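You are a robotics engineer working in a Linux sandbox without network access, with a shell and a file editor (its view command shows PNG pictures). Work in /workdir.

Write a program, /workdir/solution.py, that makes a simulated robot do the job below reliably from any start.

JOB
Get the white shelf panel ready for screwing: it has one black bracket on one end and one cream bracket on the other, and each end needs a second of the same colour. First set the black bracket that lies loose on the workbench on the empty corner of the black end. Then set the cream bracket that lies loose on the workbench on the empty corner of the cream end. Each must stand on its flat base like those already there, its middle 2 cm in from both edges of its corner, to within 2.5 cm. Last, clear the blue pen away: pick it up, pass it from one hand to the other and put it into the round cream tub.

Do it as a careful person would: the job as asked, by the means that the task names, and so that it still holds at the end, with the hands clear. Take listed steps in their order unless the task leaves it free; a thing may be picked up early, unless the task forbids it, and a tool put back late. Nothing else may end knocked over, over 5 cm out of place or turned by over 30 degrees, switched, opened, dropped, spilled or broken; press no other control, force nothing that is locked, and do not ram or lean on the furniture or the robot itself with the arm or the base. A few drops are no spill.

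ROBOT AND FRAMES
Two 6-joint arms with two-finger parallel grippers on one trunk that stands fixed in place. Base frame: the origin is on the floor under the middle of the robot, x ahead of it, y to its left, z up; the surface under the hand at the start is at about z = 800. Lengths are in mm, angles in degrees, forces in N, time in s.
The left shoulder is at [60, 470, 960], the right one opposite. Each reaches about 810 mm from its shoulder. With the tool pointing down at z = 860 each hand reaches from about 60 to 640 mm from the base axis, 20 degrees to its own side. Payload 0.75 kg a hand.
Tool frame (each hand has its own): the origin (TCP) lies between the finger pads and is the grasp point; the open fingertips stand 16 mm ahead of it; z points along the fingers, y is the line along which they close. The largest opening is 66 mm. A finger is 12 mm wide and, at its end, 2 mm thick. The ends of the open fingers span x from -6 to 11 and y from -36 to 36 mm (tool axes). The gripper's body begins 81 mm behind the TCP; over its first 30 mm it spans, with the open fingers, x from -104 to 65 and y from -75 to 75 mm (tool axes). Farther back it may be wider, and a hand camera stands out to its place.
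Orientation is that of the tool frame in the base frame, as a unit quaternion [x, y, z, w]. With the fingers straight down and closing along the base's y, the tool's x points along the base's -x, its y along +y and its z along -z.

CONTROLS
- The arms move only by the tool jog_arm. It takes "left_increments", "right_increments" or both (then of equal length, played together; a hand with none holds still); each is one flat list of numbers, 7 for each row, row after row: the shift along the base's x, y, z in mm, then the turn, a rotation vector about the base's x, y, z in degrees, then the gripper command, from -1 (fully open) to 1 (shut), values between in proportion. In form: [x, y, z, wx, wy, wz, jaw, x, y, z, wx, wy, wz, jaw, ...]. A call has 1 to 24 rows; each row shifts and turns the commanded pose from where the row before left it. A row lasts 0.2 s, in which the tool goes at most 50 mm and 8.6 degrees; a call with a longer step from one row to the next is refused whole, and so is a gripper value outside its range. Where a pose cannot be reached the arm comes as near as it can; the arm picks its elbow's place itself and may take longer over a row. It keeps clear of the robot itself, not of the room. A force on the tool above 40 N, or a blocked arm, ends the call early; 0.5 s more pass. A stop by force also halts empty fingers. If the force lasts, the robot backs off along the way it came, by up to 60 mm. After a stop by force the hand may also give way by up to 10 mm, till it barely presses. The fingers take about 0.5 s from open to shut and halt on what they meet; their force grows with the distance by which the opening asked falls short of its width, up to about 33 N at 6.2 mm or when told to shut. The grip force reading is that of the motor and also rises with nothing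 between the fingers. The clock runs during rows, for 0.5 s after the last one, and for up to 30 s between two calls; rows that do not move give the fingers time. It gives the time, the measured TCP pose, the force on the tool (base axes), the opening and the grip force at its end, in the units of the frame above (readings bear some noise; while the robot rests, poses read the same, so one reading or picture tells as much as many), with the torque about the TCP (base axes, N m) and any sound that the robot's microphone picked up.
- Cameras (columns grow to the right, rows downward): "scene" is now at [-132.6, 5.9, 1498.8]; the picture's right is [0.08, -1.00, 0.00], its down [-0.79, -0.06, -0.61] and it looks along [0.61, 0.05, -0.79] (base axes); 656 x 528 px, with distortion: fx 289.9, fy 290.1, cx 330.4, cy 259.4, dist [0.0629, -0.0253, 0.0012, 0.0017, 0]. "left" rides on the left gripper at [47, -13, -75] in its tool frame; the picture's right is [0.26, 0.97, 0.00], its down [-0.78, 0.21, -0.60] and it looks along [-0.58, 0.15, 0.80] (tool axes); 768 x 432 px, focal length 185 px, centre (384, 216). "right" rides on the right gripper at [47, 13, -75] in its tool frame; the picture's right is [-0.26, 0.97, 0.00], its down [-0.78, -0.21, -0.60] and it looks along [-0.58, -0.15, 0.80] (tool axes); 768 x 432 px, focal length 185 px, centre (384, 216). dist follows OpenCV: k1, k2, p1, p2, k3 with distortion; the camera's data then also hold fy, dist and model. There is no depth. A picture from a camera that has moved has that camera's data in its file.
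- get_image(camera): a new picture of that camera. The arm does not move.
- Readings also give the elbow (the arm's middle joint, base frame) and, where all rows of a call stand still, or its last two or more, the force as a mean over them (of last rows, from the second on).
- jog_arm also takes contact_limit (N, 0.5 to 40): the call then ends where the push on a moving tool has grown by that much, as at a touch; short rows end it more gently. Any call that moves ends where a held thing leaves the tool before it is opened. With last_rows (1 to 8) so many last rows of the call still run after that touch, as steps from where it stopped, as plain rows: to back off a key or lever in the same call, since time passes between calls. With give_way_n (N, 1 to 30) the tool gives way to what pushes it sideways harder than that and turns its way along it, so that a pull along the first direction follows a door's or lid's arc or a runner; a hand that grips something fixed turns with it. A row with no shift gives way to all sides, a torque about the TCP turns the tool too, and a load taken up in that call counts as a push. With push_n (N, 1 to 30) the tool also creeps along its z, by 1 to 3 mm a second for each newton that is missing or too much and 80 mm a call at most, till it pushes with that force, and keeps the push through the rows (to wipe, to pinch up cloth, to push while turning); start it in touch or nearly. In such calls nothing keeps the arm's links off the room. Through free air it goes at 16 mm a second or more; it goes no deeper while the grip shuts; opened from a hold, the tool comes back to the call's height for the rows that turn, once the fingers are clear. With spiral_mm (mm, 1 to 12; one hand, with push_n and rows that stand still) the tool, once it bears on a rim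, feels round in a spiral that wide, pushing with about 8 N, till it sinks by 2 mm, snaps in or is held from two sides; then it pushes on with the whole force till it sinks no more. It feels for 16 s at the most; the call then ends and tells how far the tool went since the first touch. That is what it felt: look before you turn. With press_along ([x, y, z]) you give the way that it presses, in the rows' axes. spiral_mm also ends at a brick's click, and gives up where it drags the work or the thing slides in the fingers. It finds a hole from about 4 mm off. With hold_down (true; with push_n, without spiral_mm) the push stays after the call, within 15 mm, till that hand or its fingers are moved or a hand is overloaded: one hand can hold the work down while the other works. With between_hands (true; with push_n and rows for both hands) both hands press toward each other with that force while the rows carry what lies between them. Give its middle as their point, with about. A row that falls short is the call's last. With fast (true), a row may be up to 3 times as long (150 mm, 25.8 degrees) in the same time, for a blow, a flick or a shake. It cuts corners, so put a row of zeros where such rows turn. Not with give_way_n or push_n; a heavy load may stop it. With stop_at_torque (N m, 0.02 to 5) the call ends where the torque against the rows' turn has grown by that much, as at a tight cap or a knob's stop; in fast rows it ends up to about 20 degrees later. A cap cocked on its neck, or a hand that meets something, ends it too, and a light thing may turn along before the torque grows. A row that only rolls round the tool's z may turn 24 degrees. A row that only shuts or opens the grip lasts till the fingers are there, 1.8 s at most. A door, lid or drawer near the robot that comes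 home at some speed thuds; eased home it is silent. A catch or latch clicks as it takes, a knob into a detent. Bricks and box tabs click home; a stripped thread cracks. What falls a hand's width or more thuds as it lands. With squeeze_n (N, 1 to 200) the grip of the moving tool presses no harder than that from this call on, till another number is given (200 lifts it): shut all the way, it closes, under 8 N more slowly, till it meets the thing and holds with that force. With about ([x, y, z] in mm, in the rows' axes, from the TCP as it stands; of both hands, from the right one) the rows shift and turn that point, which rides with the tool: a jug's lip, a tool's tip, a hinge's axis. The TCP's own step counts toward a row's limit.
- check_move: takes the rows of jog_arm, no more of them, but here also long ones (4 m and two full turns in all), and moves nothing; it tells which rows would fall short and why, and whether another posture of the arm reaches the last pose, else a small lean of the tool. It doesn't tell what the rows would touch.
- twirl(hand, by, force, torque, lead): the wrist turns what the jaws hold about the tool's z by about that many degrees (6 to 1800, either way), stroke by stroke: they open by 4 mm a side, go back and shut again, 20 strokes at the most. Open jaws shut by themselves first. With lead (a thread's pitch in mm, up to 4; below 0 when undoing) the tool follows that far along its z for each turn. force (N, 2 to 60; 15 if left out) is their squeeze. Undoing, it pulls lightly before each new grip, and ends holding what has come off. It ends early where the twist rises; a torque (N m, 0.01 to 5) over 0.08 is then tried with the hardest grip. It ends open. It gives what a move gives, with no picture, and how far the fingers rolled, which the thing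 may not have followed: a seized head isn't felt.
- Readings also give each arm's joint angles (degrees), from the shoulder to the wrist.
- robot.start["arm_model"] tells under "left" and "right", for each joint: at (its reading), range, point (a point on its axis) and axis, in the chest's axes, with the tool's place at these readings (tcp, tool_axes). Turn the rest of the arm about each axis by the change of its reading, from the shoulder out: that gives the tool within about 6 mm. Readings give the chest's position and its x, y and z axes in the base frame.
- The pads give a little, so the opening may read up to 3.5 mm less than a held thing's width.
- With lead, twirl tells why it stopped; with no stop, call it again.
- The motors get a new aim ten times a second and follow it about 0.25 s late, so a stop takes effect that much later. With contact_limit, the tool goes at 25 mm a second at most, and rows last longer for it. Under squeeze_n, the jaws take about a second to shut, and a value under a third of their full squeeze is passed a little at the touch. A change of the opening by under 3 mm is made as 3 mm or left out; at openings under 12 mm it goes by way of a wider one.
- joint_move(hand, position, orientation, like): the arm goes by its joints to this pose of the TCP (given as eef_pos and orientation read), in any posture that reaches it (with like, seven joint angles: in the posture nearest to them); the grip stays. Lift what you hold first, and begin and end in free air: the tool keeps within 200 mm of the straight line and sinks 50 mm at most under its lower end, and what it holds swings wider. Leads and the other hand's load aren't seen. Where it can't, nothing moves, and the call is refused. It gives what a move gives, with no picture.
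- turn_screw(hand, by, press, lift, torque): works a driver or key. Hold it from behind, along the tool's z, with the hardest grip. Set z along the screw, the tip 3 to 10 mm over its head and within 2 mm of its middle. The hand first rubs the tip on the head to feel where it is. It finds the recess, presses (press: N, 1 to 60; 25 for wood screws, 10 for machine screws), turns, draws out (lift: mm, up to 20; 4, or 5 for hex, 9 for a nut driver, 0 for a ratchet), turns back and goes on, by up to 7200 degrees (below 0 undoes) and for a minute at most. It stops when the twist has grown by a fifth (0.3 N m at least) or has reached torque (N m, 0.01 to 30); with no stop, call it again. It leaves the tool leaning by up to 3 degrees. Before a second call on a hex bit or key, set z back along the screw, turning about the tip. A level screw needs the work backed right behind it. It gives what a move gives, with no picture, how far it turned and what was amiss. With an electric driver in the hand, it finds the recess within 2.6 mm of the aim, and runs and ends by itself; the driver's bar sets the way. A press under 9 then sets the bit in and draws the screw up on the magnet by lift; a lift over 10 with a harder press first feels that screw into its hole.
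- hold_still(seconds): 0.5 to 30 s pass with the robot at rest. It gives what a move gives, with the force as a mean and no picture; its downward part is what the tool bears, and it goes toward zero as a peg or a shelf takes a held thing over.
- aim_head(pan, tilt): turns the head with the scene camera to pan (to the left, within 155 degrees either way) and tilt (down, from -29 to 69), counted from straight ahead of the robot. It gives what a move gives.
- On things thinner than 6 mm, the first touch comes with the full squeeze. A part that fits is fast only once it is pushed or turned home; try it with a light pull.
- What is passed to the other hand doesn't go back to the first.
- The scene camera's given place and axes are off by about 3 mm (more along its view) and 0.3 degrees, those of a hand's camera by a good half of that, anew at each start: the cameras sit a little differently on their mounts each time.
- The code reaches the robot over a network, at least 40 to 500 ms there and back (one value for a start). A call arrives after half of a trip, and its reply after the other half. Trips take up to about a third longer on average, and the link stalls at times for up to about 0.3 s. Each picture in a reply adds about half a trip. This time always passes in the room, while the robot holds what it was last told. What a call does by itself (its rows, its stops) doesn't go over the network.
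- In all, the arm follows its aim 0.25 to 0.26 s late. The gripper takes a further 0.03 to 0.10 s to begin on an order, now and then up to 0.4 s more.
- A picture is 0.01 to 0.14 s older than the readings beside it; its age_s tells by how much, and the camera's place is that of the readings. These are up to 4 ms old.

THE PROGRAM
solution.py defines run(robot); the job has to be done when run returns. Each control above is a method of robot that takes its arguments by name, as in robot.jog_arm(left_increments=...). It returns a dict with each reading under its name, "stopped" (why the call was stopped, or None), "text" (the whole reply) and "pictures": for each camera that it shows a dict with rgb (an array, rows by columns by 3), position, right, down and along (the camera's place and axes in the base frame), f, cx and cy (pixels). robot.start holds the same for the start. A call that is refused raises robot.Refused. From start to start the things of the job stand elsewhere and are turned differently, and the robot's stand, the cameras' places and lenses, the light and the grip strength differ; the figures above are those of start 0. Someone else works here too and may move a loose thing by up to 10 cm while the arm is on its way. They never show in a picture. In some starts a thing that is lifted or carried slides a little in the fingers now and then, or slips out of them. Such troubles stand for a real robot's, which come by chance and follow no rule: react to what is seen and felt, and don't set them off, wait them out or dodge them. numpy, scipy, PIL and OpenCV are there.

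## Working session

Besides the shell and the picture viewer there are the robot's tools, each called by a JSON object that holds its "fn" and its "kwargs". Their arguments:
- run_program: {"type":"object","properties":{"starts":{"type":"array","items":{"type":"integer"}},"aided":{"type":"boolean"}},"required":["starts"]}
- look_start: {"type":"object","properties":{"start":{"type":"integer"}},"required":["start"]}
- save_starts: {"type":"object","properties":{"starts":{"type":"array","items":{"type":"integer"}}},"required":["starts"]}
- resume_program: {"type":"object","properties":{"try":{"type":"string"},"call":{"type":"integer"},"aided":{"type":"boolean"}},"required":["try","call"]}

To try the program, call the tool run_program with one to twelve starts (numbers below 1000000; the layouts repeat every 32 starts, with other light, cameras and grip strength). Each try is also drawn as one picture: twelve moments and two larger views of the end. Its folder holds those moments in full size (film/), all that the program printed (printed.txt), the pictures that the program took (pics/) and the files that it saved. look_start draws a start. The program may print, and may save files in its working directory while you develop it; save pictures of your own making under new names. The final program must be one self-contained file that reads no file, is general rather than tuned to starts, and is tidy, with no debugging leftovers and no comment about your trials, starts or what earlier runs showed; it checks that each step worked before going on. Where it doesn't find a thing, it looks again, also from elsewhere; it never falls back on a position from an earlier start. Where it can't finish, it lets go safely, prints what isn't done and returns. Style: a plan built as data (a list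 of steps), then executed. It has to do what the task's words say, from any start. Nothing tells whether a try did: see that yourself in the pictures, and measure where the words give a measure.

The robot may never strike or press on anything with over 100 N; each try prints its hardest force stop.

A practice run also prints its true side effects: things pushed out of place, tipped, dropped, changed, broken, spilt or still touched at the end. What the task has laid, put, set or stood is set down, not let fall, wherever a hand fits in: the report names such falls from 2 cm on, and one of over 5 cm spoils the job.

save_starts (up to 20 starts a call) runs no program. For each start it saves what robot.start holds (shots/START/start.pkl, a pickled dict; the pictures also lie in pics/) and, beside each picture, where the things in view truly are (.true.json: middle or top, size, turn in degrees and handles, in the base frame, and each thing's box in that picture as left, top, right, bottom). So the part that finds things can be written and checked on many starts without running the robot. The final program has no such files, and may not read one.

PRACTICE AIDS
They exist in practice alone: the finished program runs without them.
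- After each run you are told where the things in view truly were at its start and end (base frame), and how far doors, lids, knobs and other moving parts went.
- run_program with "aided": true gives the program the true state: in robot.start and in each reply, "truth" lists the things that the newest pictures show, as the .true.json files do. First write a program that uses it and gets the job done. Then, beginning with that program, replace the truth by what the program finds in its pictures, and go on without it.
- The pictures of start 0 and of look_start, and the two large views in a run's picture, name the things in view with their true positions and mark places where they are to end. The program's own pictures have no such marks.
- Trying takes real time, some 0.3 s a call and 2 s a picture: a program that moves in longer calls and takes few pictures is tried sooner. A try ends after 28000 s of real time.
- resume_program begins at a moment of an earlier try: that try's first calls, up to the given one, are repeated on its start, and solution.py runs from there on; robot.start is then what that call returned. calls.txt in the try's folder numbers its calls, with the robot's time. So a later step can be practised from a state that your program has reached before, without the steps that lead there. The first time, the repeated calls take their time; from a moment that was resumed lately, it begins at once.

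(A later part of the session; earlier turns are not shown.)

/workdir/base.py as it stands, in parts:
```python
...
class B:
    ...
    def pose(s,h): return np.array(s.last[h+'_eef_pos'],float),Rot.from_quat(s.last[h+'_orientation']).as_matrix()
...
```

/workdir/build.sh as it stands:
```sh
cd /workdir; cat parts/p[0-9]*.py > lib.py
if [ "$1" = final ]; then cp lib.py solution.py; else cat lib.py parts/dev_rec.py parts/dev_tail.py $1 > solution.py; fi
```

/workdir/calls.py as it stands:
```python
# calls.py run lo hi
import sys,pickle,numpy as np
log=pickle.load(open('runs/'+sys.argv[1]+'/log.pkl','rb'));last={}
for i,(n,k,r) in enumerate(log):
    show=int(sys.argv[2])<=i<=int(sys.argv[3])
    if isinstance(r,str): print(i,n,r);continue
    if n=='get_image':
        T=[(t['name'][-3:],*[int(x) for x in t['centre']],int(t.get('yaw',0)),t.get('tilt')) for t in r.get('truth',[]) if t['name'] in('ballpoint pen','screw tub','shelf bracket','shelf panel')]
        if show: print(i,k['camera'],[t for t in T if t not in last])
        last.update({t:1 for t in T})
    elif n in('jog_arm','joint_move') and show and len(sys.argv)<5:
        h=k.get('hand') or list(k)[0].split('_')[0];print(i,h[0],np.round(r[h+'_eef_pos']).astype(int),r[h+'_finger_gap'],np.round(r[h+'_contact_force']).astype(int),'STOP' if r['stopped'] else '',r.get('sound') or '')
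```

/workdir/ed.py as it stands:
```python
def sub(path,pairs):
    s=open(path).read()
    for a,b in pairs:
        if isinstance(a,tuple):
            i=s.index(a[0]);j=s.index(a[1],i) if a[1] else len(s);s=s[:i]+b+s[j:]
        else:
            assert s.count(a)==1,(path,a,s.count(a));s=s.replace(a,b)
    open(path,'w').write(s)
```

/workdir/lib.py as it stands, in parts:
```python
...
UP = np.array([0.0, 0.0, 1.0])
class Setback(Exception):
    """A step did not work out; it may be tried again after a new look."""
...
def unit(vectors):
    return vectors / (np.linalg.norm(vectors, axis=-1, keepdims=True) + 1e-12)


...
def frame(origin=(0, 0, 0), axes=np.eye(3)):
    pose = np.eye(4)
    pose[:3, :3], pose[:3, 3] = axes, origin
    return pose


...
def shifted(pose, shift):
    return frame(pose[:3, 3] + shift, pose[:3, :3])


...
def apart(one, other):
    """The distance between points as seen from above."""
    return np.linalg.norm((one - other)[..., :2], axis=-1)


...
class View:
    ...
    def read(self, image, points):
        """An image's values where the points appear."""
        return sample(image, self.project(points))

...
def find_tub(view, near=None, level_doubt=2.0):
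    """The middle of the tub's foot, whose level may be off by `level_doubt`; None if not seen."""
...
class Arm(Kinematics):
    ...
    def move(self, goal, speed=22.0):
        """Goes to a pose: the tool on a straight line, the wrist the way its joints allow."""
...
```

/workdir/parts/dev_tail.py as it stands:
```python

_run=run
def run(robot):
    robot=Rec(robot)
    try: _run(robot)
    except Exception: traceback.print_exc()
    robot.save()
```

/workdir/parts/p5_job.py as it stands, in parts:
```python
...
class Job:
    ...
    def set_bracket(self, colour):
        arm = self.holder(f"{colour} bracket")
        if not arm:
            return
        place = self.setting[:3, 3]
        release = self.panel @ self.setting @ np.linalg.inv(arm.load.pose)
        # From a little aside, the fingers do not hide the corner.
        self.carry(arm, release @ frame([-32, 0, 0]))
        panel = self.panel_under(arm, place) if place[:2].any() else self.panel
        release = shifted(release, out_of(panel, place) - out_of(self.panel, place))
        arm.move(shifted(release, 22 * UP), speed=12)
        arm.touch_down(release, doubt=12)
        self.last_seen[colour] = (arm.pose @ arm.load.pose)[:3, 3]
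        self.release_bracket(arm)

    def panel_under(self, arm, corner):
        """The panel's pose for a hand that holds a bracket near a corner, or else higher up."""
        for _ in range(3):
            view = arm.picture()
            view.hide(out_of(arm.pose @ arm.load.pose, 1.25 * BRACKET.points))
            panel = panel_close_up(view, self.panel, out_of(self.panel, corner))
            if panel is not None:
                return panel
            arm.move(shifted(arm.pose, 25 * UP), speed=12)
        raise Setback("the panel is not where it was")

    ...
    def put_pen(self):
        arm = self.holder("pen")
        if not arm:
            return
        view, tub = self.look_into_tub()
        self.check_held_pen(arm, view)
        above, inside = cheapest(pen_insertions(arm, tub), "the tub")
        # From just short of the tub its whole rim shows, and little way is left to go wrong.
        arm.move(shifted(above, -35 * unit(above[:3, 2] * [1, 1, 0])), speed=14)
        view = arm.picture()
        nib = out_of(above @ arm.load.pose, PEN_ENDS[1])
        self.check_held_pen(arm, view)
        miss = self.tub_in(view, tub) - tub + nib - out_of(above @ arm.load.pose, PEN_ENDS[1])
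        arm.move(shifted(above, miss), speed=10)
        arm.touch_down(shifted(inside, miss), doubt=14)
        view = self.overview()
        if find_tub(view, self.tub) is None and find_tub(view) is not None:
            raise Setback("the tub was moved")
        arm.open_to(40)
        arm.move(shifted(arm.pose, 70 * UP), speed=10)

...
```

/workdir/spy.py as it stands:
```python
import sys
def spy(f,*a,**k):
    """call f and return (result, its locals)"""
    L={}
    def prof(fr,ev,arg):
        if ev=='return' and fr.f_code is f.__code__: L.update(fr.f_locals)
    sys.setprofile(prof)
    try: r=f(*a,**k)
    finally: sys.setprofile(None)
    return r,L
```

View /workdir/tmp/a.png

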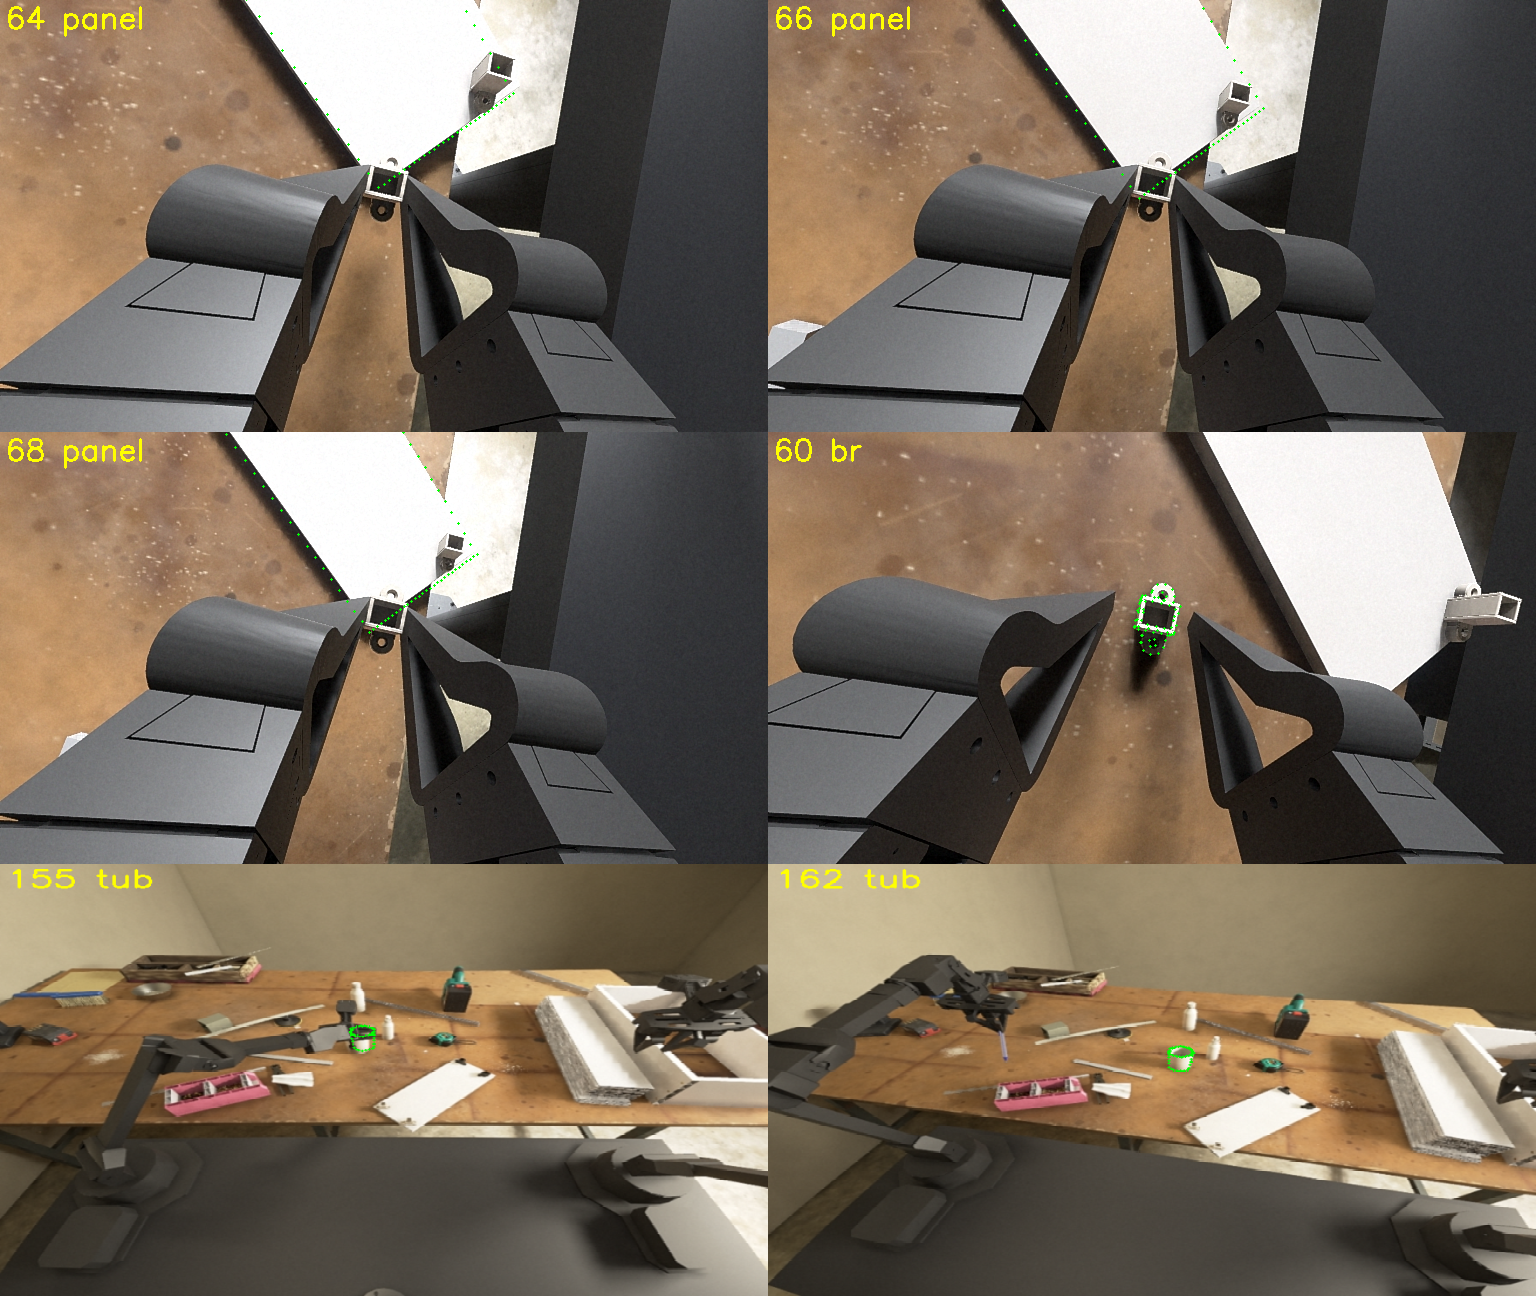

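```bash
cd /workdir && python - <<'E'
import glob,re,numpy as np
# statistics of the panel close-up while holding a bracket
N=[]
for f in sorted(glob.glob('runs/01[1-6]*/rep.txt')):
    L=open(f).read().split('\n')
    for a,b in zip(L,L[1:]):
        if ' grip ' in a and 'panel_close_up' in b: N.append((int(b.split()[3]),a.split()[2],a.split()[-1],f[5:-8]))
for n in sorted(N)[:16]: print(n)
print(len(N),np.median([n[0] for n in N]))
E
cat replay.py | head -70
```

```text
(2, 'left', '21', '015_start49')
(5, 'left', '35', '016_start82')
(8, 'right', '20', '012_start32')
(10, 'left', '35', '015_start47')
(10, 'left', '35', '015_start50')
(11, 'left', '0', '012_start46')
(12, 'left', '20', '016_start69')
(12, 'left', '35', '014_start18')
(13, 'left', '0', '014_start46')
(13, 'left', '20', '011_start17')
(13, 'left', '20', '012_start37')
(13, 'left', '20', '014_start45')
(13, 'left', '20', '015_start45')
(13, 'right', '20', '011_start19')
(13, 'right', '20', '015_start51')
(13, 'right', '20', '016_start67')
94 17.0
"""replay.py RUN [v] : replays the run's own solution against its log, printing measurements; tmp/r_*.png overlays"""
import sys,pickle,types,numpy as np,cv2,glob,os
from spy import spy
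np.set_printoptions(precision=1,suppress=True,linewidth=220)
class End(BaseException): pass
class Fake:
    class Refused(Exception): pass
    def __init__(s,log): s.log=[l for l in log if l[0]!='note']; s.start=log[0][2]; s.i=0; s.truth=[]
    def __getattr__(s,n):
        def g(**kw):
            s.i+=1
            if s.i>=len(s.log) or s.log[s.i][0]!=n: print('DIVERGED',s.i,n); raise End
            r=s.log[s.i][2]
            if isinstance(r,str): raise s.Refused(r)
            if n=='get_image': s.truth=r.get('truth',[])
            return r
        return g
def replay(run,verbose=True,src=None,hook=None):
    M=types.ModuleType('m');T=open(src or run+'/solution.py').read();exec(T.split('import pickle, traceback')[0]+('\n#'+T.split('# dev: provoke')[1] if '# dev: provoke' in T else ''),M.__dict__)
    R=Fake(pickle.load(open(run+'/log.pkl','rb')));out=[];ims=[]
    def tr(name,p):
        c=[t for t in R.truth if t['name']==name and 'centre' in t]
        return (p-min(c,key=lambda t:np.linalg.norm(p-t['centre']))['centre']).round(0) if c else ''
    def show(v,pts,label):
        im=np.ascontiguousarray(v.rgb[...,::-1].astype(np.uint8))
        for p in pts:
            if np.abs(p).max()<2000: cv2.circle(im,tuple(p.round().astype(int).tolist()),1,(0,255,0),-1)
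        cv2.putText(im,f'{R.i} {label}',(5,28),0,1,(0,255,255),2);ims.append((R.i,im))
    def wrap(name,rep,owner=None):
        owner=owner or M;f=getattr(owner,name)
        def g(*a,**k):
            L={};old=sys.getprofile()
            def prof(fr,ev,arg):
                if ev=='return' and fr.f_code is f.__code__: L.update(fr.f_locals)
            sys.setprofile(prof);r=None
            try: r=f(*a,**k);return r
            finally:
                sys.setprofile(None)
                try: t=rep(r,L)
                except Exception as e: t='?'+repr(e)
                if hook: hook(name,r,L,R,M)
                if t is not None:
                    out.append(f'{R.i} {name} {t}')
                    if verbose: print(out[-1])
                sys.setprofile(old)
        setattr(owner,name,g)
    def r_br(r,L):
        p=L['pose'];v=L['view'];show(v,v.project(M.out_of(p,M.BRACKET.edges_seen_from(M.into(p,v.eye))[0][::2])),'br')
        return f"sup {L['support']:.0f} {M.bracket_colour(v,p)} up={int(M.stands(p))} yaw {M.bearing(p[:3,0]):.0f} d {p[:3,3]-L['near']} err {tr('shelf bracket',p[:3,3])}"
    def r_pa(r,L):
        v=L['view'];p=L['panel'];h=np.array([[1,1,0],[1,-1,0],[-1,-1,0],[-1,1,0],[1,1,0]])*[175,68.5,0]
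        show(v,v.project(M.out_of(p,np.concatenate([np.linspace(a,b,30) for a,b in zip(h,h[1:])]))),'panel')
        return f"n {L['fitting']} rot {M.turn_vector(p[:3,:3])}"
    def r_pen(r,L):
        p=L['corrected'](L['fit'].x) if 'fit' in L else L['pen']
        for v in L['views']: show(v,v.project(M.out_of(p,np.linspace(*M.PEN_ENDS,12))),'pen')
        return f"x {L['fit'].x*L['spread']} res {np.abs(L['fit'].fun).max():.1f} ends {[s[1].astype(int).tolist() for s in L['streaks']]} err {tr('ballpoint pen',p[:3,3])}" if 'fit' in L else 'unseen'
    def r_tub(r,L):
        if 'ways' not in L: return 'none'
        p=L['rough']+L['values']@L['ways'];show(L['view'],M.tub_outline(L['view'],p)[0][0][::2],'tub')
        return f"sup {L['support']:.0f} {p} err {tr('screw tub',p+[0,0,43])}"
    wrap('fit_bracket',r_br);wrap('panel_close_up',r_pa);wrap('fit_pen',r_pen);wrap('find_tub',r_tub)
    wrap('shows_pen_in_tub',lambda r,L:f"{(M.blueness(L['view'])*M.over_tub(L['view'],L['tub'])>.2).sum()}")
    wrap('corner_marks',lambda r,L:f'{r[0][0]:.2f} {(r[1]-L["corners"])[0,:2]}' if len(r[0])==1 else None);wrap('cheapest',lambda r,L:f"{L['what']} {L['cost']:.1f}")
    wrap('touch_down',lambda r,L:f"{np.array(L['levels'])-L['goal'][2,3]} xy {L['self'].pose[:2,3]-L['goal'][:2,3]}",M.Arm)
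    wrap('grip',lambda r,L:f"{L['self'].side} gap {L['self'].gap} held {L['pose'][:3,3]} q {L['self'].joints.round()} tilt {np.degrees(np.arccos(-L['self'].pose[2,2])):.0f}",M.Arm)
    M.print=lambda *a:(out.append(f'{R.i} >>> {a[0]}'),verbose and print(out[-1]))
    i0=M.Job.__init__
    def init(s,r): M._job=s;i0(s,r)
    M.Job.__init__=init
```

```bash
cd /workdir && python - <<'E'
from ed import sub
sub('parts/p5_job.py',[('release @ frame([-32, 0, 0]))','release @ frame([-34, 0, -35]))'),
('''"""The panel's pose for a hand that holds a bracket near a corner, or else higher up."""''','''"""The panel's pose as the hand with the bracket has it, if need be from farther aside."""'''),
('''            arm.move(shifted(arm.pose, 25 * UP), speed=12)
        raise''','''            aside = -unit(arm.pose[:3, 0] * [1, 1, 0])
            arm.move(shifted(arm.pose, 25 * aside + 15 * UP), speed=12)
        raise'''),
('''        if find_tub(view, self.tub) is None and find_tub(view) is not None:
            raise Setback("the tub was moved")
''','''        elsewhere = find_tub(view) if find_tub(view, self.tub) is None else None
        if elsewhere is not None and apart(elsewhere, self.tub) < 120:
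            raise Setback("the tub was moved")
''')])
E
sh build.sh && python -c "import solution"; grep -B3 -A1 ">>>" runs/016_start69/rep.txt runs/016_start71/rep.txt | cut -c1-150; python calls.py 016_start69 0 30 t | cut -c1-200; python calls.py 016_start71 0 70 t | grep -v '\[\]' | cut -c1-200
```

```text
runs/016_start69/rep.txt-13 fit_bracket sup 128 black up=1 yaw 133 d [-2.3  3.7  0.9] err [ 1. -5.  1.]
runs/016_start69/rep.txt-13 cheapest the black bracket -2.4
runs/016_start69/rep.txt-17 fit_bracket sup -23 cream up=1 yaw -145 d [14.8  4.7 -5. ] err [-21.  91.  -4.]
runs/016_start69/rep.txt:17 >>> Setback: the black bracket is not where it was
runs/016_start69/rep.txt-28 fit_bracket sup 122 black up=1 yaw 130 d [ 10.7 -19.4   0.8] err [-0. -8.  1.]
--
runs/016_start71/rep.txt-55 fit_bracket sup 128 cream up=1 yaw 86 d [-6.5 -0.7 -0.6] err [ 3. -4. -0.]
runs/016_start71/rep.txt-55 cheapest the cream bracket 1.5
runs/016_start71/rep.txt-60 fit_bracket sup -24 cream up=1 yaw -102 d [12.6  6.   1.5] err [-40.  45.   1.]
runs/016_start71/rep.txt:60 >>> Setback: the cream bracket is not where it was
runs/016_start71/rep.txt-67 corner_marks 0.91 [-7.7  1. ]
6 scene [('ket', 307, -323, 809, -46, 0), ('ket', 453, 40, 809, -90, 0), ('pen', 324, -227, 804, 95, 90), ('tub', 633, 118, 843, 92, 0)]
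7 scene []
10 right [('nel', 382, -93, 805, -45, 0), ('ket', 529, -179, 819, -135, 0), ('ket', 242, -9, 819, -90, 0)]
13 right []
17 right [('ket', 344, -414, 809, -49, 0)]
24 scene []
25 scene []
28 right []
6 scene [('ket', 432, -314, 809, -105, 0), ('ket', 453, 40, 809, -90, 0), ('pen', 324, -227, 804, 95, 90), ('tub', 614, 82, 843, -167, 0)]
10 right [('ket', 529, -179, 819, -135, 0), ('nel', 382, -93, 805, -45, 0)]
24 right [('ket', 459, -270, 838, -89, 1)]
36 right [('ket', 460, -235, 819, -89, 0), ('ket', 242, -9, 819, -90, 0)]
60 left [('ket', 508, -3, 809, -88, 0)]
```

```bash
cd /workdir && cat > lint.py <<'E'
import ast,collections,re
src=open('lib.py').read();T=ast.parse(src)
loads=collections.Counter()
for n in ast.walk(T):
    if isinstance(n,ast.Name) and isinstance(n.ctx,ast.Load): loads[n.id]+=1
    if isinstance(n,ast.Attribute) and isinstance(n.ctx,ast.Load): loads[n.attr]+=1
for n in ast.walk(T):
    if isinstance(n,(ast.FunctionDef,ast.ClassDef)) and not loads[n.name] and not n.name.startswith('__'): print('unused def',n.name)
    if isinstance(n,ast.Name) and isinstance(n.ctx,ast.Store) and not loads[n.id] and n.id!='_': print('unused name',n.id,n.lineno)
    if isinstance(n,ast.Attribute) and isinstance(n.ctx,ast.Store) and not loads[n.attr]: print('unused attr',n.attr,n.lineno)
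    if isinstance(n,(ast.Import,ast.ImportFrom)):
        for a in n.names:
            if not loads[(a.asname or a.name)]: print('unused import',a.name)
    if isinstance(n,ast.FunctionDef):
        L={x.id for x in ast.walk(n) if isinstance(x,ast.Name) and isinstance(x.ctx,ast.Load)}
        S={x.id for x in ast.walk(n) if isinstance(x,ast.Name) and isinstance(x.ctx,ast.Store)}|{a.arg for a in n.args.args}
        if S-L-{'_','self'}: print('unused local',n.name,S-L-{'_','self'})
for i,l in enumerate(src.split('\n'),1):
    if len(l)>100 or l!=l.rstrip(): print('line',i)
print([w for w in ('truth','pickle','open(','start 0','trial','debug','TODO') if w in src], len(src.split('\n')))
E
python lint.py
```

```text
unused def run
unused local __init__ {'ear_x'}
unused name ear_x 406
[] 1525
```

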